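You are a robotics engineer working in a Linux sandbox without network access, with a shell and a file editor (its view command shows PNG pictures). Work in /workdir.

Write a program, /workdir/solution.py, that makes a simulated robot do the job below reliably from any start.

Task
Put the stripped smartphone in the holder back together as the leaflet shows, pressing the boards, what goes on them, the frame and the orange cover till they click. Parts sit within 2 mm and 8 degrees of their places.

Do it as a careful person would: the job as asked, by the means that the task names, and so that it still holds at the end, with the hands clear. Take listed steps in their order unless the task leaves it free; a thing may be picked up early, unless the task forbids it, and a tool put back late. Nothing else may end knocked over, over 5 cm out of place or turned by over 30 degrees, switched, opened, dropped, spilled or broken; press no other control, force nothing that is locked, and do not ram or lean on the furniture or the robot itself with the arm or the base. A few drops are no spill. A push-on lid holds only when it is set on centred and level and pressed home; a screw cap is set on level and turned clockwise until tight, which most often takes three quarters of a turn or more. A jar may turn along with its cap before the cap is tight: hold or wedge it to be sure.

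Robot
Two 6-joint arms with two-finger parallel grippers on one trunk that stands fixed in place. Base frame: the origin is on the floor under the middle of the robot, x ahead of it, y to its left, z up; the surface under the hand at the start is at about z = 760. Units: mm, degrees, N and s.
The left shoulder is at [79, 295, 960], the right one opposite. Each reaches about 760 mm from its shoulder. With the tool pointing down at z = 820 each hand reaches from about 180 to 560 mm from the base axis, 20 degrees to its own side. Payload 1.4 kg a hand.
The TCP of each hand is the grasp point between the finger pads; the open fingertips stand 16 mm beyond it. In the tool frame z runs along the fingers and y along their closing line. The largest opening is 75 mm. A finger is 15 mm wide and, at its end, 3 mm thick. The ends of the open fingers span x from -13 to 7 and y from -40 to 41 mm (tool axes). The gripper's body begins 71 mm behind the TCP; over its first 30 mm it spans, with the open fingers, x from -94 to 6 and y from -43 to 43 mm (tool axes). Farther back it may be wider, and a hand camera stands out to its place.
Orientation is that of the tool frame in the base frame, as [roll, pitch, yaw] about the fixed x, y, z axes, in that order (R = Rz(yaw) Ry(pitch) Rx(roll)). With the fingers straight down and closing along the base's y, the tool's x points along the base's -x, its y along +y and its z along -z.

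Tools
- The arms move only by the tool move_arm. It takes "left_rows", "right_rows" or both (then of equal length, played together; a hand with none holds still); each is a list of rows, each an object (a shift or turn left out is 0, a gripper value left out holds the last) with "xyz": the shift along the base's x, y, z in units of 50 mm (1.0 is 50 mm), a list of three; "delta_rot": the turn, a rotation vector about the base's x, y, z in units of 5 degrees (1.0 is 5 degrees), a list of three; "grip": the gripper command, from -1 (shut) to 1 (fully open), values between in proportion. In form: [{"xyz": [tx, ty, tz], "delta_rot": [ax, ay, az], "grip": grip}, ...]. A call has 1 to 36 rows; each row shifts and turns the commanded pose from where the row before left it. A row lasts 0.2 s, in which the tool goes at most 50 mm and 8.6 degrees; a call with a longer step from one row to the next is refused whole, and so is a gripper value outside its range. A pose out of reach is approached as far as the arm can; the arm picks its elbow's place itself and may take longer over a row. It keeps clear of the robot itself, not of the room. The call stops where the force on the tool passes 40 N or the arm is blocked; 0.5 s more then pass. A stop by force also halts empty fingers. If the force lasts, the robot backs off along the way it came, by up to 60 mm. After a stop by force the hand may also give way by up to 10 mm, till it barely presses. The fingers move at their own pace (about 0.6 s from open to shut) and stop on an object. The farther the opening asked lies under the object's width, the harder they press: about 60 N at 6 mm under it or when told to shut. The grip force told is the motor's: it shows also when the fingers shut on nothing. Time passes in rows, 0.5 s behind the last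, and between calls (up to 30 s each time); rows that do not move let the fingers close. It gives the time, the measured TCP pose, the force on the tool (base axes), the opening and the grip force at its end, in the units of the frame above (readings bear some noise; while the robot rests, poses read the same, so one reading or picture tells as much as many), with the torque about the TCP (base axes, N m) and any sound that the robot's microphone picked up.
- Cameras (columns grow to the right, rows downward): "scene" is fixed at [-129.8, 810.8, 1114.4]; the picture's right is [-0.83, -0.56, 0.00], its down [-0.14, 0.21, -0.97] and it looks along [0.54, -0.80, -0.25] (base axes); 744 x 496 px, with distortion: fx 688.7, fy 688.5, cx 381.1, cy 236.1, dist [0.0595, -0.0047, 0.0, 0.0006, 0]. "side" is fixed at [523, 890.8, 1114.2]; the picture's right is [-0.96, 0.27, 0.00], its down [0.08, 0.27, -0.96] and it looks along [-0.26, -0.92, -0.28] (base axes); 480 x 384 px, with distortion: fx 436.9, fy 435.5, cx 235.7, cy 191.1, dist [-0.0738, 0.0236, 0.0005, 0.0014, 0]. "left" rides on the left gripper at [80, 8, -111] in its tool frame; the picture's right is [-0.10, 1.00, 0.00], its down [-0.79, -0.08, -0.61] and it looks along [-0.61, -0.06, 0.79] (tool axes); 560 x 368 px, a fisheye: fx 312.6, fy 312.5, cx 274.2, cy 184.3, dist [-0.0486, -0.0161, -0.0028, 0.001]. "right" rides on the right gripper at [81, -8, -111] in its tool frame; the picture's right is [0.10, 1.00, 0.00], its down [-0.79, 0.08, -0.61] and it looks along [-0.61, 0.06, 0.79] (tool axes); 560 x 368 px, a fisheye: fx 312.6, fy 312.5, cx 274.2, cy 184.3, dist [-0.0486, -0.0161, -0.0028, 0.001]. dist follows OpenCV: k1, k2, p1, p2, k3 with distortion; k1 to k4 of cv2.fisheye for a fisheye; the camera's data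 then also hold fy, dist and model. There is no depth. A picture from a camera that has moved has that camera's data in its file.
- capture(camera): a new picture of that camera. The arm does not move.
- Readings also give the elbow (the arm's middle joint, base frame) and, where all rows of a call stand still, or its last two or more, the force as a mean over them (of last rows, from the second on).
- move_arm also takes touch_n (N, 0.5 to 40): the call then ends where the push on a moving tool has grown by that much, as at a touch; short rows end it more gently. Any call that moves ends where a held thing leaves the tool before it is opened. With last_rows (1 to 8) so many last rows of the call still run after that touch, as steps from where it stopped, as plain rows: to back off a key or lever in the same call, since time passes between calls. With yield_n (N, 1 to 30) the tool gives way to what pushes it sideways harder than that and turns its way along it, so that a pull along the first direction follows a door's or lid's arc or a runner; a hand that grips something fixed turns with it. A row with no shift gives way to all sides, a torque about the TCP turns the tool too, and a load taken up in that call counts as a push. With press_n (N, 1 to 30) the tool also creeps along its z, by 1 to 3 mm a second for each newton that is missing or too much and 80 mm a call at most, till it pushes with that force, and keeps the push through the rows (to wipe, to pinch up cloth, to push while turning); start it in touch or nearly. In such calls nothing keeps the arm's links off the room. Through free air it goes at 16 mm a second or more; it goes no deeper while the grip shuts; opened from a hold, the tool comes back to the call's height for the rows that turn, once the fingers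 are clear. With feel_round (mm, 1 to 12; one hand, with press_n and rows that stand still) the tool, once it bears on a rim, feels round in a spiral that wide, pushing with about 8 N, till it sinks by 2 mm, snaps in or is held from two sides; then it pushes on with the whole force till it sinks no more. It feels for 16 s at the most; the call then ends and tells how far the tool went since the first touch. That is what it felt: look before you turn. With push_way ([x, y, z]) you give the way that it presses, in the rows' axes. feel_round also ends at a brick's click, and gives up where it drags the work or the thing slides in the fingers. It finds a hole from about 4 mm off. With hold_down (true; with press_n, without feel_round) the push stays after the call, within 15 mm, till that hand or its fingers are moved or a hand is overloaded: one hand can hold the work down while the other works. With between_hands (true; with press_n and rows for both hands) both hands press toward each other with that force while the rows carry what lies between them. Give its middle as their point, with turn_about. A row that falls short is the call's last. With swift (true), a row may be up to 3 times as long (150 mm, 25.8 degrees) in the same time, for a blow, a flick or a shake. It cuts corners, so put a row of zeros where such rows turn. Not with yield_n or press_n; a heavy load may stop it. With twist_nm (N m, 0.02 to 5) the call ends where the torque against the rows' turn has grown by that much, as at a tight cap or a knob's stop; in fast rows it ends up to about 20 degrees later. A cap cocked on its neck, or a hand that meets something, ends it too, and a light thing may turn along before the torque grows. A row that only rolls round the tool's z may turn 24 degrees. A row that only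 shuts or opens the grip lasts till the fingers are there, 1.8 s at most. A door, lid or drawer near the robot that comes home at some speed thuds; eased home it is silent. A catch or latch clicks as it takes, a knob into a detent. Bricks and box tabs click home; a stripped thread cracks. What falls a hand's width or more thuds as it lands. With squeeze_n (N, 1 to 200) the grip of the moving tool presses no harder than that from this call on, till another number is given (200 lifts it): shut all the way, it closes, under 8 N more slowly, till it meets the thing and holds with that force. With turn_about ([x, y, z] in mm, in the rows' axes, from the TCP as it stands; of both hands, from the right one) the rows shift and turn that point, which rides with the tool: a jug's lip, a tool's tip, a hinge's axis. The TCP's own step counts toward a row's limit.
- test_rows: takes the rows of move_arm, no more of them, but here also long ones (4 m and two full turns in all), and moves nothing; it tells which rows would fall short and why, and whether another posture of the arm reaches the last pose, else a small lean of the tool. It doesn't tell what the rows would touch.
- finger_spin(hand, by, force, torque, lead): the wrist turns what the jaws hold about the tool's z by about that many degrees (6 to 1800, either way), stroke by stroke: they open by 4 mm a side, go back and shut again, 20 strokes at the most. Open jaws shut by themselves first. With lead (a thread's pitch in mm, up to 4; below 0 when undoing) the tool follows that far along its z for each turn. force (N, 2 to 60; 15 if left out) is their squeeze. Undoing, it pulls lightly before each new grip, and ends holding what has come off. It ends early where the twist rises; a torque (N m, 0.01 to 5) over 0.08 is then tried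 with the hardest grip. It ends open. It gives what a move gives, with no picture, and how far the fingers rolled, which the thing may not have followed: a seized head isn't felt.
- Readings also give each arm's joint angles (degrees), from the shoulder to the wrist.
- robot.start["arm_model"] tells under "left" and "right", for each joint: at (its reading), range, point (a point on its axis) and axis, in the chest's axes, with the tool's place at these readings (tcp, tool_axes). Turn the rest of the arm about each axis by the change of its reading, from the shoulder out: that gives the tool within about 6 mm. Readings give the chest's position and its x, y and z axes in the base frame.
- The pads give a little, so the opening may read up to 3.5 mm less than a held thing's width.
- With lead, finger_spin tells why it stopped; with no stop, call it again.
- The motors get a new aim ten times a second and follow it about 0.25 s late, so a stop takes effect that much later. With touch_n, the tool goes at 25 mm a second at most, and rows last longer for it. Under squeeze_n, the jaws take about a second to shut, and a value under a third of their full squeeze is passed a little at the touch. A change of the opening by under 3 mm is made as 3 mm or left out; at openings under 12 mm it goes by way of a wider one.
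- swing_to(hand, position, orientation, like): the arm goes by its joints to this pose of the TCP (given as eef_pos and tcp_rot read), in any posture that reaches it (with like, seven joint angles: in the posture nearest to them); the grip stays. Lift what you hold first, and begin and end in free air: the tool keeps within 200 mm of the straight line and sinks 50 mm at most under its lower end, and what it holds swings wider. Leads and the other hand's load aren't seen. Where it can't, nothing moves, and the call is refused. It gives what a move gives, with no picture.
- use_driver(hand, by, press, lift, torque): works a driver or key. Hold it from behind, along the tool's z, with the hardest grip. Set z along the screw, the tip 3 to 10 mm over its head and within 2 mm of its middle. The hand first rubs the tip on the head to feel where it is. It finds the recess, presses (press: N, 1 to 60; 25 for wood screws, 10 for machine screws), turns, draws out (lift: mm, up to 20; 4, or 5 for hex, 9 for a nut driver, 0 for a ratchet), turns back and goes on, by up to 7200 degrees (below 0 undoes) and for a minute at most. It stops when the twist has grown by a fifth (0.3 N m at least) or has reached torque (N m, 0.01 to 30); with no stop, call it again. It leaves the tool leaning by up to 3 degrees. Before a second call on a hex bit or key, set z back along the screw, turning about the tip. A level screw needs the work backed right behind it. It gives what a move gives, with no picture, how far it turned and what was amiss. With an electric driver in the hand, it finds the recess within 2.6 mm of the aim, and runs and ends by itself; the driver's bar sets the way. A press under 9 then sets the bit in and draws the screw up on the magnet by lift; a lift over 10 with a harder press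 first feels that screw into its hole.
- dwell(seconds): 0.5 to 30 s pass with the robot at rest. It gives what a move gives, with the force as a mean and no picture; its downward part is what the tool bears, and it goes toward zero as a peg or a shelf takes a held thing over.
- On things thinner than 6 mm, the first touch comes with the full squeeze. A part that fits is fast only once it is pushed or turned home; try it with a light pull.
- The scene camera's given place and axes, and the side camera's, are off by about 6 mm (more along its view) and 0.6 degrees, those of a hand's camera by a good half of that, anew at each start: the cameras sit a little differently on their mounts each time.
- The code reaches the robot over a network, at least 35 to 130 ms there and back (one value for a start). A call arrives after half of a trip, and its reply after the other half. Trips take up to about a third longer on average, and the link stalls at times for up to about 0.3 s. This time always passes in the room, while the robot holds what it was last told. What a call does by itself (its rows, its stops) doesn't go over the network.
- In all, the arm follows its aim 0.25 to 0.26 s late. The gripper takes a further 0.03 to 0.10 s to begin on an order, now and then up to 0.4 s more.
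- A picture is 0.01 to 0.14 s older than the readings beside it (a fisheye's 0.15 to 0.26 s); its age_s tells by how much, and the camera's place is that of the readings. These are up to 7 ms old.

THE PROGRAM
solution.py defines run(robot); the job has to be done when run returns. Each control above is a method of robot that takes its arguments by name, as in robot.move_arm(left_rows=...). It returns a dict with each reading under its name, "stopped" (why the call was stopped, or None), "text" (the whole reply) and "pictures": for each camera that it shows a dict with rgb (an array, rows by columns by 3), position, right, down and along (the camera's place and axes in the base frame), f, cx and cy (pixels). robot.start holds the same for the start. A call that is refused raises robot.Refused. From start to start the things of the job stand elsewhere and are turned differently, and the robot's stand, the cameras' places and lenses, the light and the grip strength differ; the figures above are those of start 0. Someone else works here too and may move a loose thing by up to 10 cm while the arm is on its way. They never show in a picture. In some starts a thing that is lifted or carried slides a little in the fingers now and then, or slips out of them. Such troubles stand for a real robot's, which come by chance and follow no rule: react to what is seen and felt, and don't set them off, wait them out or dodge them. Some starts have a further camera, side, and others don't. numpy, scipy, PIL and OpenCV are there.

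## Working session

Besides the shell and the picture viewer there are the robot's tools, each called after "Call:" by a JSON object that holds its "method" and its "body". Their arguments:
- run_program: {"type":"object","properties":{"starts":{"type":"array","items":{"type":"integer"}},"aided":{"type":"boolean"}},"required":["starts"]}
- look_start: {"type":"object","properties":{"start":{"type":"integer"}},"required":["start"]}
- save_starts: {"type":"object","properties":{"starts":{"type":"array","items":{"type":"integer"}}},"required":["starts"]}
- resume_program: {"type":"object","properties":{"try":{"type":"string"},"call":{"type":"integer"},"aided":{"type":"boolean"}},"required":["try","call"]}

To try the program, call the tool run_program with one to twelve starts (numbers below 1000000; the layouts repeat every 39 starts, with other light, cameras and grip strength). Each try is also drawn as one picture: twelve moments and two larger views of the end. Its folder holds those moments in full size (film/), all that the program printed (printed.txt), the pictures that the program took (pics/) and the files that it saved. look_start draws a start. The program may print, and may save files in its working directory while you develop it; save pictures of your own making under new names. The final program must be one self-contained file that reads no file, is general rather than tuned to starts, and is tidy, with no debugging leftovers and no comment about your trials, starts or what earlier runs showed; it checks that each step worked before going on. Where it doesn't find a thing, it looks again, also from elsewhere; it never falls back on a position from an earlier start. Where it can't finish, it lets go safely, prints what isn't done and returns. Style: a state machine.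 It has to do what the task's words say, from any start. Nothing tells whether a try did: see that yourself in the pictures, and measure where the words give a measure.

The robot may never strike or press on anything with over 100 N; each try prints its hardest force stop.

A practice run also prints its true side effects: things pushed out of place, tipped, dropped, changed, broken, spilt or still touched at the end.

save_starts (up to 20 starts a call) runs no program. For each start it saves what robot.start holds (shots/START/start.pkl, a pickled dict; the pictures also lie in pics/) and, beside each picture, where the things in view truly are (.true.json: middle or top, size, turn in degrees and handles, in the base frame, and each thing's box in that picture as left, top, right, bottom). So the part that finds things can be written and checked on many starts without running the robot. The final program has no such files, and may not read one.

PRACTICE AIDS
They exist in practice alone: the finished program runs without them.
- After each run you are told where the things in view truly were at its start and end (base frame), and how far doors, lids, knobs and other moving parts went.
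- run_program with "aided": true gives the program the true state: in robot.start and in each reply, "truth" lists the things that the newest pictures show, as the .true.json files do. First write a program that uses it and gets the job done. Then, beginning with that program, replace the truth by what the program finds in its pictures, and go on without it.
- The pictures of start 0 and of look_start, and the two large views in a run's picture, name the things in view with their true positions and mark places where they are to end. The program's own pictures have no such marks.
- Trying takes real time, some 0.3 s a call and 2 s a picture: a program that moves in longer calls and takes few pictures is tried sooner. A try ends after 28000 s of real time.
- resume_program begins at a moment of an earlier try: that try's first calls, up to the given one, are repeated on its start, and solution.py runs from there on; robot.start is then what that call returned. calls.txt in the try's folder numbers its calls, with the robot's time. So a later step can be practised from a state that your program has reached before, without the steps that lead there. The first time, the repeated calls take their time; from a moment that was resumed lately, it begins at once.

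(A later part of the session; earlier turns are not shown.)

```bash
cd /workdir/dev; cat src/70_job.py
```

```text
# ---------------------------------------------------------------- the job

class State(enum.Enum):
    CALIBRATE, SURVEY, NEXT, EXAMINE, PLAN, PICK, LAY_DOWN, INSERT, CHECK, RUB, PRESS, REVIEW, RECOVER, FINISH, DONE = range(15)


SQUEEZE = 45
NUDGES = np.array([(0, 0, 0), (2, 0, 0), (-2, 0, 0), (0, 2, 0), (0, -2, 0), (2, 2, 0), (2, -2, 0), (-2, 2, 0), (-2, -2, 0)], float)
DRAG_LOAD = 4.0
MOST_SETBACKS = 12
SURVEY_STOPS = (((-90, 0, 0, 0), (-70, 110, 0, -10), (-70, 250, 15, -10), (-150, 260, 0, -15), (-150, 100, -20, -15),
                 (-40, 30, -30, 20)),
                ((-150, 20, 20, -10), (-20, 80, -45, 0), (10, 190, -20, 5), (-20, 310, 20, 0), (-130, 330, 30, -10),
                 (-160, 180, 0, -20)))      # the left hand's x, y, bearing and lean


class Job:
    """The state machine: each state is a method that returns the next one."""

    def __init__(self, robot):
        self.robot, self.bench = robot, Bench()
        self.sounds = Counter()
        self.arms = [Arm(robot, name, self.sounds) for name in ("left", "right")]
        self.planners, self.setbacks, self.layings = {}, Counter(), Counter()
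        self.part = self.hold = None
        self.held = None        # the part's pose in the hand
        self.doubtful = set()       # the parts whose lie has to be seen from near by
        self.touches = []       # what the fingertips have done to the part since it was set down
        self.snaps = {}     # how many clicks had been heard when each part was picked
        self.suspects = None        # the parts still to be pressed again, after one was heard to come out
        self.unexplained = 0        # clicks that stayed missing even so
        self.examined = None, 0.0       # the part last seen from near by, and how surely
        self.lost_at = None     # where to look first for a part whose place is unknown
        self.shunned = []       # parts with places where they only seemed to be
        self.surveys = 0
        self.views = []

    def run(self):
        state = State.CALIBRATE
        while state is not State.DONE:
            log(f"== {state.name} {self.part and self.part.name} t {self.robot.t} cpu {time.process_time():.0f}")  # dev
            try:
                state = getattr(self, state.name.lower())()
            except (Trouble, self.robot.Refused) as trouble:
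                log("TROUBLE", trouble, self.arm.reply["stopped"])  # dev
                state = self.setback(State.RECOVER) if state is not State.FINISH else State.DONE
        left = [part.name for part in self.bench.parts if part not in self.bench.seated]
        left += ["a part that came unclicked"] * (self.unexplained > 0)
        print("Not done: " + ", ".join(left) if left else "The phone is assembled.")

    def setback(self, then):
        self.setbacks[self.part] += 1
        return then if self.setbacks[self.part] <= MOST_SETBACKS else State.FINISH

    @property
    def planner(self):
        if self.part not in self.planners:
            self.planners[self.part] = Planner(self.bench, self.arms, self.part)
        return self.planners[self.part]

    @property
    def due(self):
        return next((part for part in self.bench.parts if part not in self.bench.seated), None)

    @property
    def spare_clicks(self):
        """How many more parts are fast, by the sounds, than are taken for seated."""
        return self.sounds["snap"] - self.sounds["pop"] + self.unexplained - sum(part.clicks for part in self.bench.seated)

    @property
    def may_be_fast(self):
        """Whether the part has clicked since it was picked; it mustn't be pulled at then."""
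        return self.part.clicks and self.sounds["snap"] > self.snaps.get(self.part, math.inf)

    # -- looking

    def use(self, arm):
        if arm is not self.arm:
            self.arm.park()
        self.arm = arm
        return arm

    def look(self):
        cargo = [apply(self.held, self.part.corners)] if self.arm.gripped else []
        view = self.arm.locate(self.arm.capture(), BENCH_EDGES, cargo)
        keep(view, self)  # dev
        return view

    def look_round(self, point, views, count):
        """Adds pictures of a point from other sides till there are so many."""
        def cost(option):
            effort, arm, _, sight = option
            nearest = max((sight @ unit(view.eye - point) for view in views), default=0)
            return effort + 3 * (arm is not self.arm) + 0.12 * max(0, 50 - math.acos(min(nearest, 1)) / DEG)

        while len(views) < count:
            options = viewpoints(self.arms, point, 31 if over_holder(point, 45) else 14)
            if not options:
                raise Trouble("there is nowhere to look from")
            _, arm, q, _ = min(options, key=cost)
            self.use(arm).travel(q, FULL_OPENING)
            views = views + [self.look()]
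        return views

    def others(self, parts):
        """The outlines of the holder and of all but these parts."""
        stands = [apply(placed, part.stand_corners) for part, placed in self.bench.stands.items() if part not in parts]
        return [HOLDER_CORNERS, KNOB_CORNERS, *stands, *(silhouette(part, placed) for part, placed in self.bench.poses.items()
                                                         if part not in parts)]

    def spot(self, views, expected, reach):
        """The part's pose, if it lies as expected and within reach of there."""
        part, middle = self.part, apply(expected, self.part.middle)
        if over_holder(middle):
            nudges = [(x, y, 0) for x, y in itertools.product((-2, 0, 2), repeat=2)]
            fit = best_fit(views, part, expected, certainty((2, 2, 0.4), (2, 2, 5)), nudges)
            log("  spot on holder", fit.share, fit.resemblance, tw(inverse(expected) @ fit.pose))  # dev
            return fit.pose if fit.share > 0.3 else None
        sights, swing = best_sights(sights_of(views, self.others([part])), part, middle), min(6, 80 / part.radius)
        find = sights and search(sights, part, middle, reach, swing * np.arange(-4, 5, 2), swing, expected,
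                                 apply(expected, part.corners)[:, 2].min())
        log("  spot", find and find.score, find and tw(inverse(expected) @ find.pose))  # dev
        if not find or find.score < 0.1:
            return None
        if part.small and quarter_turns(expected) != 1:
            flipped = find.pose @ shift(*part.middle) @ turn("x", 180) @ shift(*-part.middle)
            evidence = [compare(*sights[0], part, placed, np.zeros((1, 2)))[0][0] for placed in (find.pose, flipped)]
            if evidence[1] > evidence[0] + 0.1:
                log("  flipped?", evidence)  # dev
                return None
        return fit_lying(views, part, find.pose)

    def fit_held(self, views, slide, rise):
        """Refines the part's pose in the fingers, where it may have slid and risen by about so much."""
        closing, up = self.held[1, :3], (self.arm.hand @ self.held)[2, :3]
        along = unit(np.cross(closing, up))
        axes = np.array([along, closing, np.cross(along, closing)])
        to_axes = np.kron(np.eye(2), axes)
        information = to_axes.T @ certainty((slide, 0.3, rise), (0.6, 1.5, 0.8)) @ to_axes
        nudges = np.outer((0, 1.3, -1.3, 2.6, -2.6), axes[2]) if rise > 0.5 else np.zeros((1, 3))
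        fit = best_fit([self.arm.inside(view) for view in views], self.part, self.held, information, nudges)
        log(f"  held share {fit.share:.2f} like {fit.resemblance:.2f}", tw(inverse(self.held) @ fit.pose))  # dev
        self.held = fit.pose
        views[-1].part = views[-1].hand @ self.held  # dev
        return fit

    def settle_held(self, view, point, low, high):
        """Moves the held part along the line of sight, on which a picture says least, till a point of it is between two heights."""
        there = apply(view.hand @ self.held, point)
        sight = unit(there - view.eye)
        change = np.clip(there[2], low, high) - there[2]
        self.held = inverse(view.hand) @ shift(*(sight * np.clip(change / sight[2], -3, 3))) @ view.hand @ self.held
        if change: log("  settled", change)  # dev

    def tour(self, arm, stops):
        """Pictures over an arm's side of the bench, with the fingers at several openings."""
        views = []
        for x, y, bearing, lean in stops:
            postures = (arm.reach(hand_pose((x, y * arm.side, 100), bearing * arm.side, lean + more)) for more in (0, 10, 20, 30))
            q = next((q for q in postures if q is not None), None)
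            if q is not None:
                self.use(arm).travel(q, (70, 20, 45)[len(views) % 3])
                views.append(arm.capture())
        return views

    # -- states: finding things

    def calibrate(self):
        """Finds the mat, and learns how each hand and its camera truly stand."""
        pictures = self.robot.start["pictures"]
        if self.setbacks[None]:
            pictures = {name: self.robot.capture(camera=name)["pictures"][name] for name in pictures}
        mat = find_mat([View(picture) for picture in pictures.values()])
        if mat is None:
            for arm in self.arms:
                arm.play(arm.ramp([arm.aim + (arm.rest - arm.aim) / 3]))
            return self.setback(State.CALIBRATE)
        for arm in self.arms[::-1]:
            arm.base = inverse(mat)
            arm.park()
        for arm in self.arms:
            views = self.tour(arm, SURVEY_STOPS[0])
            arm.find_mount(views)
            self.views += [arm.locate(view, BENCH_EDGES) for view in views]
        for view in self.views: keep(view, self)  # dev
        return State.SURVEY

    def survey(self):
        """Looks for all loose parts over the whole bench."""
        bench = self.bench
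        if self.surveys:
            self.views = [arm.locate(view, BENCH_EDGES) for arm in sorted(self.arms, key=lambda arm: arm is not self.arm)
                          for view in self.tour(arm, SURVEY_STOPS[self.surveys % 2])]
            for view in self.views: keep(view, self)  # dev
        self.surveys += 1
        loose = [part for part in bench.parts if part not in bench.seated]
        found = take_stock(self.views, loose, self.others(loose), self.shunned, SURVEY_ROUNDS)
        for part, find in found.items():
            log(f"  found {part.name} {find.score:.2f} {find.level}", tw(find.pose))  # dev
            bench.note(part, find.pose)
        self.doubtful = {part for part, find in found.items() if find.score < 0.45 or not lies_plainly(part, find.pose)}
        return State.NEXT

    def next(self):
        if self.spare_clicks < 0:
            return State.REVIEW
        self.part, self.suspects = self.due, None
        if self.part is None:
            return State.FINISH
        return State.PLAN if self.part in self.bench.poses else self.setback(State.SURVEY)

    def review(self):
        """Takes up again, nearest first, the parts that may have been heard to come out."""
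        bench = self.bench
        if self.suspects is None:
            fast = [part for part in bench.seated if part.clicks]
            here = apply(self.arm.hand, TIP)
            self.suspects = fast[-1:] if fast[-1].shell else \
                sorted(fast, key=lambda part: np.linalg.norm((bench.seat(part)[:3, 3] - here)[:2]) + part.radius)
        if not self.suspects:
            self.unexplained += 1
            return State.NEXT
        self.part, self.touches = self.suspects.pop(0), []
        bench.seated.remove(self.part)
        return State.CHECK

    def examine(self):
        """Looks at the part from near by, or for it round where it was last."""
        part, bench = self.part, self.bench
        point = self.lost_at = apply(bench.poses.pop(part), part.middle) if part in bench.poses else self.lost_at
        views = self.look_round(point, [], 3)
        rivals = [other for other in bench.parts if other.small and part.small and other is not part
                  and (other in self.doubtful or other not in bench.poses)]
        hidden, least = self.others([part, *rivals]), max(-0.05 - 0.03 * self.setbacks[part], -0.2) + 0.3 * (not part.small)
        found = take_stock(views, [part, *rivals], hidden, [], [(least, True, 0.04)], point[:2])
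        if part not in found or found[part].score < 0.2:
            found |= take_stock(views, [part], self.others([part]), [], [(0.4, True, 0.04)])
        for other, find in found.items():
            log(f"  examined {other.name} {find.score:.2f} {find.level}", tw(find.pose))  # dev
            if other is part or find.score > 0.2:
                bench.note(other, fit_lying(views, other, find.pose))
                self.doubtful.add(other)
        if part not in found:
            self.shunned.append((part, point[:2]))
            log("  not here", point)  # dev
            return self.setback(State.NEXT)
        for view in views: view.part = bench.poses[part]  # dev
        if np.linalg.norm(apply(bench.poses[part], part.middle) - point) > 25:
            return self.setback(State.EXAMINE)
        self.doubtful.discard(part)
        self.examined = part, found[part].score
        return State.PLAN

    def plan(self):
        """Chooses the next move of the part or, if it is hemmed in, of a neighbour."""
        part, bench = self.part, self.bench
        placed = bench.poses[part]
        if part in self.doubtful:
            return State.EXAMINE
        self.hold = self.planner.next_move(aside=part is not self.due)
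        if self.hold:
            log("  hold", self.hold.kind, round(self.hold.cost, 1), self.hold.grasp.grip.middle, self.hold.settled is not None and tw(self.hold.settled))  # dev
            return State.PICK
        gaps = {other: gap_to(apply(placed, part.skirt), [(there, other.blocks)]) + 5 * self.setbacks[other]
                for other, there in bench.poses.items() if other is not part and other not in bench.seated}
        if part is self.due and min(gaps.values(), default=math.inf) < 20:
            self.setbacks[part] += 1
            self.part = min(gaps, key=gaps.get)
            return self.setback(State.PLAN)
        return self.setback(State.EXAMINE if part is self.due else State.NEXT)

    # -- states: moving things

    def pick(self):
        part, hold = self.part, self.hold
        arm, grasp, placed = self.use(hold.arm), hold.grasp, hold.turned
        arm.travel(arm.joints_for(shift(z=HOVER) @ placed @ grasp.hand), hold.opening)
        (examined, sureness), self.examined = self.examined, (None, 0.0)
        seen = self.spot([self.look()], placed, 8)
        if seen is None and examined is not part:
            return self.setback(State.CHECK if over_holder(placed[:3, 3]) and self.setbacks[part] % 2 else State.EXAMINE)
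        placed = placed if seen is None else seen
        self.bench.poses[part] = placed
        if self.planner.pick_cost(hold, placed)[0] == math.inf:
            return self.setback(State.PLAN)
< truncated lines 289-295 >
...nch.poses[part] = self.refine(placed)
            log("  at grasp", arm.count, tw(inverse(placed @ grasp.hand) @ arm.hand), arm.q / DEG)  # dev
            if not self.shut_on(placed):
                self.planner.blame(hold)
                if examined is part and sureness < 0.15:
                    self.shunned.append((part, self.bench.poses.pop(part)[:2, 3]))
                    arm.lift(HOVER)
                    return self.setback(State.NEXT)
                return self.setback(State.RECOVER)
            standing_out = apply(inverse(self.held), tip_corners(grasp.grip.width))[:, 2].min()
            log("  shut", arm.opening - grasp.grip.width, "out", standing_out, grasp.grip.floor)  # dev
            if hold.laid is not None or standing_out > grasp.grip.floor - 1.2 - 0.15 * attempt or attempt == 3:
                break
            if not lies_plainly(part, placed) or over_holder(placed[:3, 3]):      # it can't be let go here
                self.hold = hold = self.planner.lay_down([replace(hold, cost=0.0)]) or hold
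                break
            placed = shift(*(arm.hand @ self.held)[:2, 3] - placed[:2, 3]) @ placed
            arm.grip(hold.opening, 10)     # it has ridden up between the fingers
        del self.bench.poses[part]
        self.lost_at = None
        arm.lift(HOVER)
        return State.INSERT if hold.laid is None else State.LAY_DOWN

    def refine(self, placed):
        """The part's pose from a new picture, given one that is nearly right."""
        view = self.look()
        fit = best_fit([view], self.part, placed, lying(placed, 0.03, 0.05 if lies_flat(placed) else 2), 0.6 * NUDGES[:5])
        log(f"  near share {fit.share:.2f} like {fit.resemblance:.2f}", tw(inverse(placed) @ fit.pose))  # dev
        view.part = fit.pose  # dev
        return fit.pose if fit.share > 0.2 else placed

    def shut_on(self, placed):
        """Shuts the fingers on the part and sees how it sits in them; tells whether they hold it."""
        arm, grasp = self.arm, self.hold.grasp
        self.held = inverse(grasp.hand)
        self.held[[0, 2], 3] = (inverse(arm.hand) @ placed)[[0, 2], 3]
        arm.clicked, self.snaps[self.part] = False, self.sounds["snap"]
        arm.grip(0, SQUEEZE)
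        if arm.reply["stopped"] or arm.squeeze < 12 or not -3.6 < arm.opening - grasp.grip.width < 1.2:
            log("  missed", arm.opening - grasp.grip.width, arm.squeeze, arm.reply["stopped"])  # dev
            arm.grip(self.hold.opening, 10)
            return False
        arm.gripped = arm.opening
        self.fit_held([self.look()], 0.15, 1.5)
        return True

    def let_go(self, spare):
        """Eases off, opens by a little and rises; gives the part's pose as it was let go."""
        arm, width = self.arm, self.hold.grasp.grip.width
        arm.gripped = None
        if arm.clicked:     # a firm grip would lever it out again
            arm.play([arm.aim], squeeze_n=2)
        arm.ease()
        placed, before = arm.hand @ self.held, arm.hand
        for _ in range(3):      # a smaller change of the opening would go by way of a wider one
            arm.grip(min(max(width + spare, arm.opening + 3.5), FULL_OPENING), 10)
            log("  opened", arm.opening - width, arm.squeeze, arm.hand[:3, 3] - before[:3, 3], dict(self.sounds))  # dev
            if arm.squeeze < 6 and arm.opening > width + 1:
                break
        arm.lift(18)
        self.touches = []
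        return placed

    def lay_down(self):
        part, hold, arm = self.part, self.hold, self.arm
        if hold.laid is None:
            self.hold = hold = self.planner.lay_down([replace(hold, cost=0.0)])
            if hold is None:
                raise Trouble("there is no room to lay the part down")
        hand = hold.laid @ hold.grasp.hand
        arm.travel(arm.joints_for(shift(z=HOVER) @ hand))
        self.look()
        arm.servo(shift(z=6) @ hand, (3, 3, 2), 2)
        arm.land(apply(arm.hand @ self.held, part.corners)[:, 2].min(), 1.0)
        middle = apply(self.let_go(hold.opening - hold.grasp.grip.width), part.middle)
        self.bench.poses[part] = resting(part, hold.settled, middle, 0.0)
        if hold.grasp.laying and abs(hold.grasp.lean) > 42:
            self.doubtful.add(part)
        self.layings[part] += 1
        return self.setback(State.NEXT) if self.layings[part] > 3 else State.NEXT

    def land_corner(self, corner, wanted, accept):
        """Sets a point of the held part down over its seat; gives by how much it is off, if that is accepted."""
        part, arm, goal = self.part, self.arm, self.bench.seat(self.part)
        bias = np.zeros(2)
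        arm.servo(shift(z=part.rim + 4.5) @ goal @ wanted @ inverse(self.held), (1.5, 1.5, 2), 1.2, apply(self.held, corner))
        self.views = self.views[-1:] + [self.look()]
        self.fit_held(self.views, 0.6, 0.6)
        for _ in range(3):
            point = apply(self.held, corner)
            arm.servo(goal @ shift(*bias, part.rim + 1.6) @ wanted @ inverse(self.held), (0.7, 0.7, 1.1),
                      np.clip(30 / part.radius, 0.35, 1), point)
            hover = apply(inverse(goal) @ arm.hand, point) - apply(wanted, corner)  # dev
            arm.land(apply(inverse(goal) @ arm.hand, point)[2], part.rim + 0.5, point)
            view = self.look()
            self.settle_held(view, corner, goal[2, 3] - 0.3, math.inf)
            placed = inverse(goal) @ view.hand @ self.held
            miss = apply(placed, corner) - apply(wanted, corner)
            view.part = goal @ placed  # dev
            log("  landed", arm.count, hover, "->", miss, f"yaw {heading(placed):.1f}")  # dev
            if accept(miss[:2], heading(placed)):
                return miss[:2]
            bias -= 0.5 * np.clip(miss[:2], -2, 2)
            arm.lift(part.rim + 2.5 - miss[2])
        return None

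    def drag(self, point, way, room, first):
        """Draws a point of the hand along x and y in turn, this far to a wall each; tells whether the walls held it."""
        arm, axes = self.arm, self.bench.seat(self.part)[:3, :3]
        start, pull = apply(arm.hand, point), np.array([0, 0, -DRAG_LOAD])
        arm.bear([axes @ pull], point)
        for axis in (first, 1 - first):
            trace = []  # dev
            for force in (1.8, 2.6, 3.4, 4.2, 5.0, 5.8):
                pull[axis] = way[axis] * force
                arm.bear([axes @ pull], point)
                beyond = way * (axes.T @ (apply(arm.hand, point) - start))[:2] - room
                trace.append(beyond[axis])  # dev
                if beyond.max() > 5.5 or beyond.min() < -room.max() - 4:
                    log("  slid", axis, np.array(trace), beyond)  # dev
                    return False
                if beyond[axis] > 0.5 * force + 0.3:
                    break
            log("  dragged", axis, np.array(trace))  # dev
            pull[axis] = way[axis] * 2.0
        arm.bear([axes @ pull], point)
        return True

    def seek(self, way, first):
        """One try at getting the held part into its seat; tells whether it seems to be in."""
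        part, arm, goal = self.part, self.arm, self.bench.seat(self.part)
        inward, short = way * part.guide.value, np.abs(part.shortfall)
        wanted = entry(part, way, self.hold.raised)
        if part.guide is Guide.NOTHING:
            return self.land_corner(np.zeros(3), wanted, lambda miss, yaw: np.abs(miss).max() < 1.3
                                    and abs(yaw) * DEG * part.radius < 0.7) is not None
        corner = np.array([*way * part.half, 0])
        miss = self.land_corner(corner, wanted, lambda miss, _: np.all((inward * miss < short - 0.6) & (inward * miss > -2.6)))
        point = apply(self.held, corner)
        if miss is None or not self.drag(point, inward, short - inward * miss, first):
            return False
        view = self.look()
        view.part = view.hand @ self.held  # dev
        off = (apply(inverse(goal) @ view.hand, point) - corner) * [*inward, 1]
        log("  cornered", way, off, f"yaw {heading(inverse(goal) @ view.hand @ self.held):.1f}")  # dev
        if off[:2].min() < -1.5 or off[:2].max() > 2.2:
            return False
        if self.hold.raised:        # the far side will drop in as it is let go
            return True
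        level = pose(goal[:3, :3], apply(arm.hand, point) - goal[:3, :3] @ corner - 0.5 * UP) @ inverse(self.held)
        stops = arm.line(level, point)
        push = goal[:3, :3] @ [*(1.5 if part.guide is Guide.LID else 2.5) * inward, -6]      # a lid would draw the phone along
        arm.bear([push] * len(stops), point, stops)
        arm.bear([push, -6 * UP], self.held[:3, 3])
        view = self.look()
        view.part = view.hand @ self.held  # dev
        off = to_twist(inverse(goal) @ view.hand @ self.held)
        log("  level", tw(inverse(goal) @ view.hand @ self.held))  # dev
        return arm.clicked or np.abs(off[:2]).max() < 2.0

    def push_home(self, point):
        """Presses ever harder till it clicks."""
        for forces in ((10, 14, 18, 21, 24), (24, 27, 30, 32)):
            if not self.arm.clicked:
                with contextlib.suppress(Blocked):
                    self.arm.bear([-force * UP for force in forces], point)
                log("  pressed", self.arm.force, self.arm.clicked, apply(self.arm.hand, point) - self.bench.seat(self.part)[:3, 3])  # dev

    def insert(self):
        part, hold, arm, goal = self.part, self.hold, self.arm, self.bench.seat(self.part)
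        arm.travel(arm.joints_for(shift(z=part.rim + 10) @ goal @ turn("y", -hold.raised) @ hold.grasp.hand))
        self.views = [self.look()]
        log("  q", arm.q / DEG)  # dev
        for attempt in range(5):
            first = 0 if part.shell else attempt % 2
            if self.seek(hold.ways[attempt % len(hold.ways)], first) or self.may_be_fast:
                firm = part.clicks and not part.thin and not hold.raised
                if firm:
                    self.push_home(self.held[:3, 3])
                if self.may_be_fast or not firm or attempt:
                    return self.release()
            arm.lift(part.rim + 5)
        self.planner.blame(hold)
        return self.setback(State.LAY_DOWN)

    def release(self):
        """Lets go of the part over its seat."""
        self.bench.poses[self.part] = self.bench.seat(self.part)
        self.let_go(2.5)
        return State.CHECK

    def check(self):
        """Sees how the part lies after it was let go over its seat, and what is still to be done to it."""
        part, arm, goal = self.part, self.arm, self.bench.seat(self.part)
        if self.may_be_fast and self.spare_clicks > 0:
            return self.seated()
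        arm.grip(min(2 * part.radius + 40, FULL_OPENING), SQUEEZE)
        views = self.look_round(apply(goal, part.middle), [self.look()], 2)
        nudges = [(x, y, 0) for x, y in itertools.product((-2, 0, 2), repeat=2)] + [(0, 0, 2)]
        fit = best_fit(views, part, goal, certainty(1.5, 6), nudges)
        off = to_twist(inverse(goal) @ fit.pose)
        aside, tilt, turned = np.abs(off[:2]).max(), np.abs(off[3:5]).max() / DEG, abs(off[5]) / DEG
        log(f"  check share {fit.share:.2f} like {fit.resemblance:.2f}", tw(inverse(goal) @ fit.pose))  # dev
        for view in views: view.part = fit.pose  # dev
        seen = fit.share > 0.35
        if self.may_be_fast and (aside < 1.8 if seen else not part.small):
            return self.seated() if State.PRESS in self.touches else State.PRESS
        self.bench.poses[part] = fit.pose
        if not seen:
            return self.setback(State.EXAMINE)
        if not part.clicks and aside < 1.3 and off[2] < 0.85 and tilt < min(7, 90 / part.radius) and turned < 6 + 90 * (part.symmetry > 4):
            return self.seated()
        if aside < 3.5 and turned < min(10, 120 / part.radius) + 90 * (part.symmetry > 4) and len(self.touches) < 4:
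            if part.clicks and aside < 1.3 + 0.7 * (part.guide is not Guide.POCKET) and self.touches[-1:] != [State.PRESS]:
                return State.PRESS
            if part.guide is Guide.POCKET:
                return State.RUB
        self.planner.blame(self.hold)
        return self.setback(State.PLAN)

    def seated(self):
        self.bench.poses[self.part] = self.bench.seat(self.part)
        self.bench.seated.append(self.part)
        return State.NEXT

    def touch(self, state):
        """Sets the fingertips lightly on the part as it lies over its seat; gives the point of the hand that bears."""
        part, placed = self.part, self.bench.seat(self.part)
        self.touches.append(state)
        placed[:2, 3] = self.bench.poses[part][:2, 3]
        arm, hand, point = self.planner.press_pose(placed)
        self.use(arm).travel(arm.joints_for(shift(z=8) @ hand), part.press_opening)
        self.look()
        arm.servo(shift(z=4) @ hand, (1, 1, 1.2), 1, point)
        arm.clicked = False
        arm.land(apply(arm.hand, point)[2] - apply(hand, point)[2], 2.7, point)
        return point

    def rub(self):
        """Draws a part that rides on its seat's rim into the seat with the fingertips."""
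        off = to_twist(inverse(self.bench.seat(self.part)) @ self.bench.poses[self.part])
        lean = off[:2] + 0.5 * self.part.half * [-off[4], off[3]]       # it rides up on the side to which it is off
        way, point = -lean / np.abs(lean).max(), self.touch(State.RUB)
        start = apply(self.arm.hand, point)
        for force in (1.5, 2.3, 3.1, 3.9, 4.7):
            self.arm.bear([[*force * way, -DRAG_LOAD]], point)
            log("  rubbed", way, apply(self.arm.hand, point) - start)  # dev
            if np.linalg.norm((apply(self.arm.hand, point) - start)[:2]) > 3.5:
                break
        self.arm.lift(18)
        return State.CHECK

    def press(self):
        """Presses the part home with the fingertips."""
        self.push_home(self.touch(State.PRESS))
        self.arm.lift(18)
        return State.CHECK

    def recover(self):
        """Gets the hand free after something went wrong."""
        part, arm = self.part, self.arm
        if arm.gripped and self.may_be_fast:
            return self.release()
        if self.lost_at is None and not arm.gripped:
            self.lost_at = apply(arm.hand, TIP) * [1, 1, 0]
        if apply(arm.hand, TIP)[2] < 45:
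            arm.lift(15)
        if arm.gripped:
            self.planner.blame(self.hold)
            self.hold = replace(self.hold, laid=None)
            return State.LAY_DOWN
        if part in self.bench.poses and over_holder(self.bench.poses[part][:3, 3]):
            return State.CHECK
        return State.EXAMINE if part else State.CALIBRATE

    def finish(self):
        """Lets go of whatever is held, low over the bench, and clears the hands away."""
        arm = self.arm
        if arm.gripped:
            self.lay_down()
        arm.park()
        return State.DONE


def run(robot):
    Job(robot).run()
```

```bash
cd /workdir/dev; sed -n 286,297p src/70_job.py; cat src/50_grasp.py src/60_plan.py
```

```text
        self.bench.poses[part] = placed
        if self.planner.pick_cost(hold, placed)[0] == math.inf:
            return self.setback(State.PLAN)
        top = apply(placed, part.corners)[:, 2].max()
        rise = top + 2.5 - apply(placed @ grasp.hand, tip_corners(hold.opening))[:, 2].min()
        arm.servo(shift(z=rise) @ placed @ grasp.hand, (1.5, 1.5, 2), 1.5)
        placed = self.refine(placed)
        for attempt in range(4):
            arm.servo(shift(z=0.15 * attempt) @ placed @ grasp.hand, (1.2, 1.2, 0.45), 1.2)
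            placed = self.bench.poses[part] = self.refine(placed)
            log("  at grasp", arm.count, tw(inverse(placed @ grasp.hand) @ arm.hand), arm.q / DEG)  # dev
            if not self.shut_on(placed):


# ---------------------------------------------------------------- grasps

def finger_points(opening):
    """Points over the lower ends of both fingers."""
    zs, backs, thicks = np.array(FINGER_SECTIONS)[::-1].T
    rows = []
    for z in TIP_Z - np.array([0, 1.5, 3, 5, 7.5, 10, 14, 18, 23, 29, 36]):
        back, thick = np.interp(z, zs, backs), np.interp(z, zs, thicks)
        rows += itertools.product(np.linspace(back, TIP_HALF, 7), opening / 2 + np.linspace(0, thick, 3), [z])
    return np.vstack([rows, np.array(rows) * [1, -1, 1]])


def tip_corners(opening):
    return np.array(list(itertools.product((-TIP_HALF, TIP_HALF), np.outer((-1, 1), opening / 2 + np.array([0, TIP_THICK])).flat,
                                           [TIP_Z])))


def gap_to(points, obstacles):
    """The least distance of points from blocks, given as (pose, [low corners, high corners]) pairs."""
    gap = math.inf
    for placed, blocks in obstacles:
        local = apply(inverse(placed), points)[:, None]
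        beyond = np.maximum(blocks[:, 0] - local, local - blocks[:, 1])
        gap = min(gap, (np.linalg.norm(np.maximum(beyond, 0), axis=2) + np.minimum(beyond.max(2), 0)).min())
    return gap


@dataclass
class Grasp:
    grip: Grip
    hand: np.ndarray        # in the part's frame
    cost: float
    bearing: float
    lean: float
    laying: tuple = None    # the hand's leans as it lets go of the part, and once the part has settled


def make_grasps(part, grip, bearing, lean, floors):
    """Ways to lay the pads on a grip's faces: the fullest one, and some to either side of it.

    The floors are pairs of an upward direction in the part's frame and the height over the part's
    lowest point that the fingertips have to keep in it.
    """
    attitude, along = hand_pose((0, 0, 0), bearing, lean), np.eye(3)[1 - grip.axis]
    half = np.array([grip.length / 2, np.ptp(grip.z) / 2])
    middle = np.array([*grip.middle, np.mean(grip.z)])
    basis = np.array([along, UP])
    slides = np.unique(np.round(np.r_[np.arange(-9, 9.1, 1.0), np.linspace(-0.7, 0.7, 5) * half[0]]))
    places = np.array(list(itertools.product(slides, np.arange(-7.5, 7.6, 0.25))))
    origins = middle + places @ basis - TIP_Z * attitude[:3, 2]
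    corners = apply(attitude, tip_corners(grip.width))
    kept = np.all([origins @ up + (corners @ up).min() >= (part.corners @ up).min() + height for up, height in floors], 0)
    origins = origins[kept]
    counts = np.array([math.ceil(2 * half[0]), 7])
    face = (np.indices(counts).reshape(2, -1).T + 0.5) / counts * 2 * half - half
    x, _, z = np.moveaxis((middle + face @ basis - origins[:, None]) @ attitude[:3, :3], 2, 0)
    inside = np.clip(np.minimum.reduce([TIP_Z - z, TIP_HALF - x, 0.75 * (x + TIP_HALF) + 0.66 * (TIP_Z - z)]) / 0.8 + 0.5, 0, 1)
    areas = inside.mean(1) * 4 * half.prod()
    off = np.abs(inside @ face[:, 0]) / (inside.sum(1) + 1e-6)
    merits = np.sqrt(np.minimum(areas, 45)) - 3 * off / max(half[0], 6) + 0.02 * origins[:, 2]
    merits[areas < 2.3] = -math.inf
    grasps, sideways = [], origins @ unit(np.cross(floors[0][0], np.eye(3)[grip.axis]))
    while len(grasps) < 5 + 2 * (len(floors) > 1) and np.isfinite(merits).any():
        best = merits.argmax()
        grasps.append(Grasp(grip, shift(*origins[best]) @ attitude, grip.cost - merits[best], bearing, lean))
        merits[np.abs(sideways - sideways[best]) < max(1.9, 0.3 * half[0])] = -math.inf
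    return [grasp for grasp in grasps if grasp.cost < grasps[0].cost + 2.5]


BEARINGS = ((90, -90), (0, 180))      # of a hand that closes along a part's x, or along its y
LEAN_LIMITS = (-33, 40)


@functools.cache
def upright_grasps(part):
    """The grasps with which a part can be set on its seat."""
    return [grasp for grip in part.grips for bearing in BEARINGS[grip.axis] for lean in (-30, -15, 0, 10, 20, 30, 38)
            for grasp in make_grasps(part, grip, bearing, lean, [(UP, grip.floor)])]


def quarter_turns(placed):
    """How many quarter turns a part is from upright."""
    return round(math.acos(np.clip(placed[2, 2], -1, 1)) / (90 * DEG))


@functools.cache
def moving_grasps(part, up):
    """Grasps for laying a part down elsewhere, on the same face or a quarter turn nearer to upright."""
    grasps = []
    for grip in part.grips:
        floor = 1.0 if part.small else grip.floor
        for bearing in BEARINGS[grip.axis] if abs(up[grip.axis]) < 0.5 else ():
            x, _, z = apply(turn("z", -bearing), up)
            lies = math.atan2(-x, z) / DEG
            face = 90 * round(lies / 90)
            ends = {face, 0} if abs(face) < 180 else {face, face - 90, face + 90}
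            for end, lean in itertools.product(ends, (LEAN_LIMITS[0], -15, 0, 15, 30, LEAN_LIMITS[1])):
                settled = lies + lean - end
                laid = float(np.clip(settled, *LEAN_LIMITS))
                if abs(settled - laid) < 22:
                    later_up = (turn("z", bearing) @ turn("y", laid - lies - lean))[:3, 2]
                    found = make_grasps(part, grip, bearing, lies + lean, [(np.array(up), floor), (later_up, floor)])
                    extra = abs(settled - laid) / 8 + (abs(lean) + abs(laid)) / 50
                    grasps += [replace(g, cost=g.cost + extra, laying=(laid, settled)) for g in found]
    return sorted(grasps, key=lambda grasp: grasp.cost)


# ---------------------------------------------------------------- what lies where

def block(x0, x1, y0, y1, z0, z1):
    return np.array([[x0, y0, z0], [x1, y1, z1]], float)


GROUND = np.array([block(*MAT, -20, 0), block(TABLE_EDGE, 600, -900, 900, -40, TABLE_Z)])
HOLDER_BLOCKS = np.array([block(-HOLDER[0], HOLDER[0], -HOLDER[1], HOLDER[1], 0, HOLDER[2]), KNOB_CORNERS[[0, -1]],
                          block(-29.5, 29.5, -70, 70, 0, FLOOR_Z), *[block(*jaw, 0, JAW_Z) for jaw in JAWS]])


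class Bench:
    """What is known of the parts' places."""

    def __init__(self):
        self.parts = make_parts()
        self.poses = {}
        self.stands = {}        # where parts were found on their stands
        self.headings = Counter()
        self.seated = []
        self.holder = np.eye(4)

    def seat(self, part):
        return (self.seat(part.on) if part.on else self.holder) @ part.seat

    def note(self, part, placed):
        if part.on_stand:       # it is laid out the way round in which it goes in, which may not show
            last = self.headings[part]
            placed = min((placed @ symmetry for symmetry in part.turns()), key=lambda p: abs(heading(turn("z", -last) @ p)))
            self.headings[part] = heading(placed)
        if on_stand(part, placed):
            self.stands[part] = placed
        self.poses[part] = placed

    def obstacles(self, without, near):
        """The things about a place that the fingers may meet."""
        things = [(np.eye(4), GROUND), (self.holder, HOLDER_BLOCKS)]
        things += [(placed, part.stand[None]) for part, placed in self.stands.items()]
        things += [(placed, part.blocks) for part, placed in self.poses.items() if part is not without]
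        reach = 75 + without.radius / 2
        return things[:2] + [(placed, blocks) for placed, blocks in things[2:]
                             if np.linalg.norm(placed[:2, 3] - near[:2]) < np.abs(blocks[..., :2]).max() + reach]


# ---------------------------------------------------------------- planning

CORNERS = np.array([(1, 1), (1, -1), (-1, 1), (-1, -1)], float)
HOVER = 22.0


def entry(part, way, raised=0):
    """A part's pose over its seat, tipped so that one corner dips in a little way off its own corner of the seat.

    Its far side may be raised by some degrees, which lets the hand lean out to a seat that is far off.
    """
    if part.guide is Guide.POCKET:
        tilt = np.clip(1.1 / (2 * part.half - part.shortfall), np.minimum(2.6 * DEG, 1.6 / part.half), 8 * DEG)
    else:
        tilt = np.array([4.0, 0.9]) * DEG * (part.guide is Guide.LID)
    tilt[0] = raised * DEG or tilt[0]
    corner = way * part.half
    tipped = pose(from_vector(np.array([-way[1] * tilt[1], way[0] * tilt[0], 0])))
    return shift(*(corner - way * part.shortfall)) @ tipped @ shift(*-corner)


def strain(q):
    """How badly a posture suits fine work."""
    if q is None or q[2] < 16 * DEG:
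        return math.inf
    return (max(0, 60 - q[2] / DEG) / 16) ** 2 + (max(0, abs(q[4] / DEG - 90) - 60) / 8) ** 2


@dataclass
class Hold:
    """An arm's way to hold a part."""
    arm: Arm
    grasp: Grasp
    cost: float
    ways: list = None       # the corners by which it can then go into its seat, best first
    raised: float = 0.0     # the far side of the part as it goes in
    turned: np.ndarray = None       # the pose of the part as it is to be picked
    opening: float = 0.0
    laid: np.ndarray = None     # the part's pose where it is let go, if it is not to go to its seat
    settled: np.ndarray = None      # and after that

    @property
    def kind(self):
        return self.arm.name, self.grasp.grip.axis, self.grasp.bearing, round(self.grasp.lean / 10)


class Planner:
    """Chooses how to get one part to its seat, if need be by way of other places on the mat."""

    def __init__(self, bench, arms, part):
        self.bench, self.arms, self.part = bench, arms, part
        self.failures = Counter()
        self.holds = self.seat_holds(0) or sorted(self.seat_holds(7) + self.seat_holds(10), key=lambda hold: hold.cost)

    def seat_holds(self, raised):
        """The holds with which the part can be put into its seat, best first."""
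        part, goal, holds = self.part, self.bench.seat(self.part), []
        things = [] if part.long else self.bench.obstacles(part, goal[:3, 3])[2:]      # long ones lie over the rest
        for grasp, arm in itertools.product(upright_grasps(part), self.arms):
            width = grasp.grip.width
            hand = goal @ (entry(part, CORNERS[-1], raised) if raised else np.eye(4)) @ grasp.hand
            q = arm.reach(hand, width + 4)
            if strain(q) == math.inf or arm.reach(shift(z=part.rim + 10) @ hand, width + 4, q) is None:
                continue
            room = gap_to(apply(hand, finger_points(width + 3)), things)
            ways = []
            for way in CORNERS[2:] if raised else CORNERS:
                tipped = shift(z=0.8) @ goal @ entry(part, way, raised)
                cost = strain(arm.reach(shift(z=part.rim + 3) @ tipped @ grasp.hand, width, q))
                if cost < math.inf:
                    gap = min(gap_to(apply(tipped @ grasp.hand, finger_points(width)), things),
                              gap_to(apply(tipped, part.skirt), things) + 0.7)
                    ways.append((cost + 2 * max(0, 1.5 - gap), len(ways), way))
            ways = sorted(ways)[:2] + [w for w in sorted(ways)[2:] if w[0] < min(ways)[0] + 2]
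            if ways and room > -1:
                cost = grasp.cost + abs(grasp.lean) / 25 + strain(q) / 2 + np.mean([w[0] for w in ways[:2]])
                cost += 2 * max(0, 1 - room) + 2 * (len(ways) < 2) + raised / 3
                holds.append(Hold(arm, grasp, cost, [w[2] for w in ways], raised))
        return sorted(holds, key=lambda hold: hold.cost)

    def blame(self, hold):
        """Makes a hold that has failed, and those like it, dearer."""
        self.failures[hold.kind] += 1
        self.holds = sorted((replace(h, cost=h.cost + 1.5 * (h.kind == hold.kind)) for h in self.holds), key=lambda h: h.cost)

    def pick_cost(self, hold, placed, things=None):
        """What it costs to take the part as it lies with a hold, and how wide to open for it."""
        hand, width = placed @ hold.grasp.hand, hold.grasp.grip.width
        q = hold.arm.reach(hand, width + 10)
        if strain(q) == math.inf or hold.arm.reach(shift(z=HOVER) @ hand, width + 10, q) is None:
            return math.inf, 0
        things, best = things or self.bench.obstacles(self.part, placed[:3, 3]), (math.inf, 0)
        for spare in (10, 7, 4):
            opening = min(width + spare, FULL_OPENING)
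            gap = gap_to(apply(hand, finger_points(opening)), things)
            cost = strain(q) + (10 - spare) / 4 + 1.5 * max(0, 1.4 - gap) + 8 * (gap < 0.2)
            best = min(best, (cost if gap > -0.5 else math.inf, opening))
            if gap > 1.4:
                break
        top = apply(placed, self.part.middle) + 2 * UP
        sight = top + np.outer(np.arange(4, 40, 4), unit(apply(hand, hold.arm.mount[:3, 3]) - top))
        hidden = self.part.small and best[0] < math.inf and gap_to(sight, things) < 1.5
        return best[0] + 3 * hidden, best[1]

    def picks(self, holds, placed, margin=0.0):
        """Those of these sorted holds that take the part as it lies, best first, down to a margin behind the best."""
        things, picks, least = self.bench.obstacles(self.part, placed[:3, 3]), [], math.inf
        for hold in holds:
            if hold.cost > least + margin:
                break
            for symmetry in [np.eye(4)] if self.part.on_stand or hold.grasp.laying else self.part.turns():
                cost, opening = self.pick_cost(hold, placed @ symmetry, things)
                if cost < math.inf:
                    picks.append(replace(hold, cost=hold.cost + cost, turned=placed @ symmetry, opening=opening))
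                    least = min(least, picks[-1].cost)
        return sorted(picks, key=lambda pick: pick.cost)

    def moves(self, placed):
        """Holds for laying the part down elsewhere, each with the quarter turns that it leaves to do."""
        moves = []
        for grasp, arm in itertools.product(moving_grasps(self.part, tuple(np.round(placed[2, :3], 2))), self.arms):
            hold = Hold(arm, grasp, grasp.cost)
            left = quarter_turns(hand_pose((0, 0, 0), 0, grasp.laying[1]) @ inverse(grasp.hand))
            moves.append((replace(hold, cost=hold.cost + 1.5 * self.failures[hold.kind]), left))
        return sorted(moves, key=lambda move: move[0].cost)

    def prospect(self, placed):
        """What it costs to go on from a pose."""
        turns = quarter_turns(placed)
        holds = [hold for hold, left in self.moves(placed) if left < turns] if turns else self.holds[:16]
        picks = self.picks(holds, placed)
        return 20 * turns + (picks[0].cost if picks else 16)

    def free_places(self):
        """Handy places on the mat with room for the part: for either arm, and for both."""
        part, places = self.part, []
        grid = np.array(list(itertools.product(range(-170, 60, 20), range(-300, 301, 20), [3])), float)
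        room = np.array([min(over_mat(at) + 6, gap_to(at[None], self.bench.obstacles(part, at)[1:])) for at in grid])
        cramped = np.where(room < min(part.half) + 12, math.inf, np.maximum(0, part.radius + 22 - room) * (4 if part.small else 2))
        spans = [np.abs(np.linalg.norm((grid - arm.shoulder)[:, :2], axis=1) - 380) for arm in self.arms]
        for costs in (np.max(spans, axis=0), *spans):
            costs = costs + cramped + 0.1 * np.abs(grid[:, 1])
            for _ in range(2):
                for place in places:
                    costs[np.linalg.norm(grid - place, axis=1) < 45] = math.inf
                if costs.min() < math.inf:
                    places.append(grid[costs.argmin()])
        return places

    def lay_down(self, picks):
        """The best of these holds and places for laying the part down, or None."""
        part, best, prospects = self.part, None, {}
        for index, place in enumerate(self.free_places()):
            things = self.bench.obstacles(part, place)
            for pick, bearing in itertools.product(picks, range(0, 360, 30)):
                laid, settled = (resting(part, hand_pose((0, 0, 0), bearing, lean) @ inverse(pick.grasp.hand), place, 0.0)
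                                 for lean in pick.grasp.laying or [pick.grasp.lean] * 2)
                key = index, tuple(np.round(settled[:3, :3], 1).flat)
                if best and pick.cost + prospects.get(key, -8) > best.cost:
                    continue
                outline = apply(settled, part.skirt[::3])
                if over_mat(outline).min() < 2 or gap_to(outline, things[1:]) < 5:
                    continue
                cost, opening = self.pick_cost(pick, laid, things)
                if cost < math.inf:
                    if key not in prospects:
                        prospects[key] = self.prospect(settled)
                    cost += pick.cost + prospects[key]
                    if not best or cost < best.cost:
                        best = replace(pick, cost=cost, laid=laid, settled=settled)
        return best

    def next_move(self, aside=False):
        """How to pick the part where it lies, and where to take it; None if there is no way."""
        placed = self.bench.poses[self.part]
        level = placed[2, 2] > math.cos((7 if self.part.small else 10) * DEG)
        direct = self.picks(self.holds, placed)[:1] if level and not aside else []
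        if direct and direct[0].cost < self.holds[0].cost + 3.5:
            return direct[0]
        moves, picks = self.moves(placed), []
        for turns in range(3):
            found = self.picks([hold for hold, left in moves if left == turns], placed, 4)
            picks += list({pick.kind: pick for pick in found[::-1]}.values())[::-1][:6]
        staged = self.lay_down(picks)
        if direct and (not staged or direct[0].cost < staged.cost + 7):
            return direct[0]
        return staged

    def press_pose(self, placed):
        """The arm, and the pose of its hand, for pressing the part with the fingertips."""
        part, options = self.part, []
        things = [] if part.shell else self.bench.obstacles(part, placed[:3, 3])[2:]
        top = max(s.z[1] for s in part.shapes if s.solid and s.covers(np.array([part.press_at + [0, part.press_opening / 2]]), 1)[0])
        for arm, bearing, lean in itertools.product(self.arms, (0, 180) if part.press_opening else range(0, 360, 30),
                                                    (-15, 0, 10, 20, 30, 38)):
            point = TIP + [np.sign(lean) * TIP_HALF, 0, 0]
            hand = placed @ hand_pose((*part.press_at, top), bearing, lean) @ shift(*-point)
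            q = arm.reach(shift(z=8) @ hand, part.press_opening)
            if strain(q) < math.inf:
                gap = gap_to(apply(hand, finger_points(part.press_opening)), things)
                cost = strain(q) + abs(lean) / 25 + 2 * max(0, 1.5 - gap) + np.ptp(q - arm.q) / 4
                options.append((cost, len(options), arm, hand, point))
        if not options:
            raise Trouble("no hand reaches the part to press it")
        return min(options)[2:]


def viewpoints(arms, point, height):
    """Postures from which a hand's camera sees a point well, each with its cost and the way to the camera."""
    found = []
    for arm, swing, lean in itertools.product(arms, (0, -35, 35, -70, 70, -100, 100), (-20, 0, 15, 30, 40)):
        out = point - arm.shoulder
        hand = hand_pose(point, math.atan2(out[1], out[0]) / DEG + swing, lean) @ shift(-10, 0, -48)
        hand = shift(z=max(0, height + 14 - apply(hand, tip_corners(FULL_OPENING))[:, 2].min())) @ hand
        q = arm.reach(hand)
        eye = apply(hand, arm.mount[:3, 3])
        if strain(q) < math.inf and arm.from_stand(np.linspace(point, eye, 12)) > 0:
            sight = unit(eye - point)
            over_edge = max(0, over_mat(point + sight) - over_mat(point)) * (over_mat(point) < 0)
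            found.append((strain(q) / 8 + np.abs(q - arm.q).max() / 2 + 4 * max(0, 0.7 - sight[2]) + 7 * over_edge, arm, q, sight))
    return found
```

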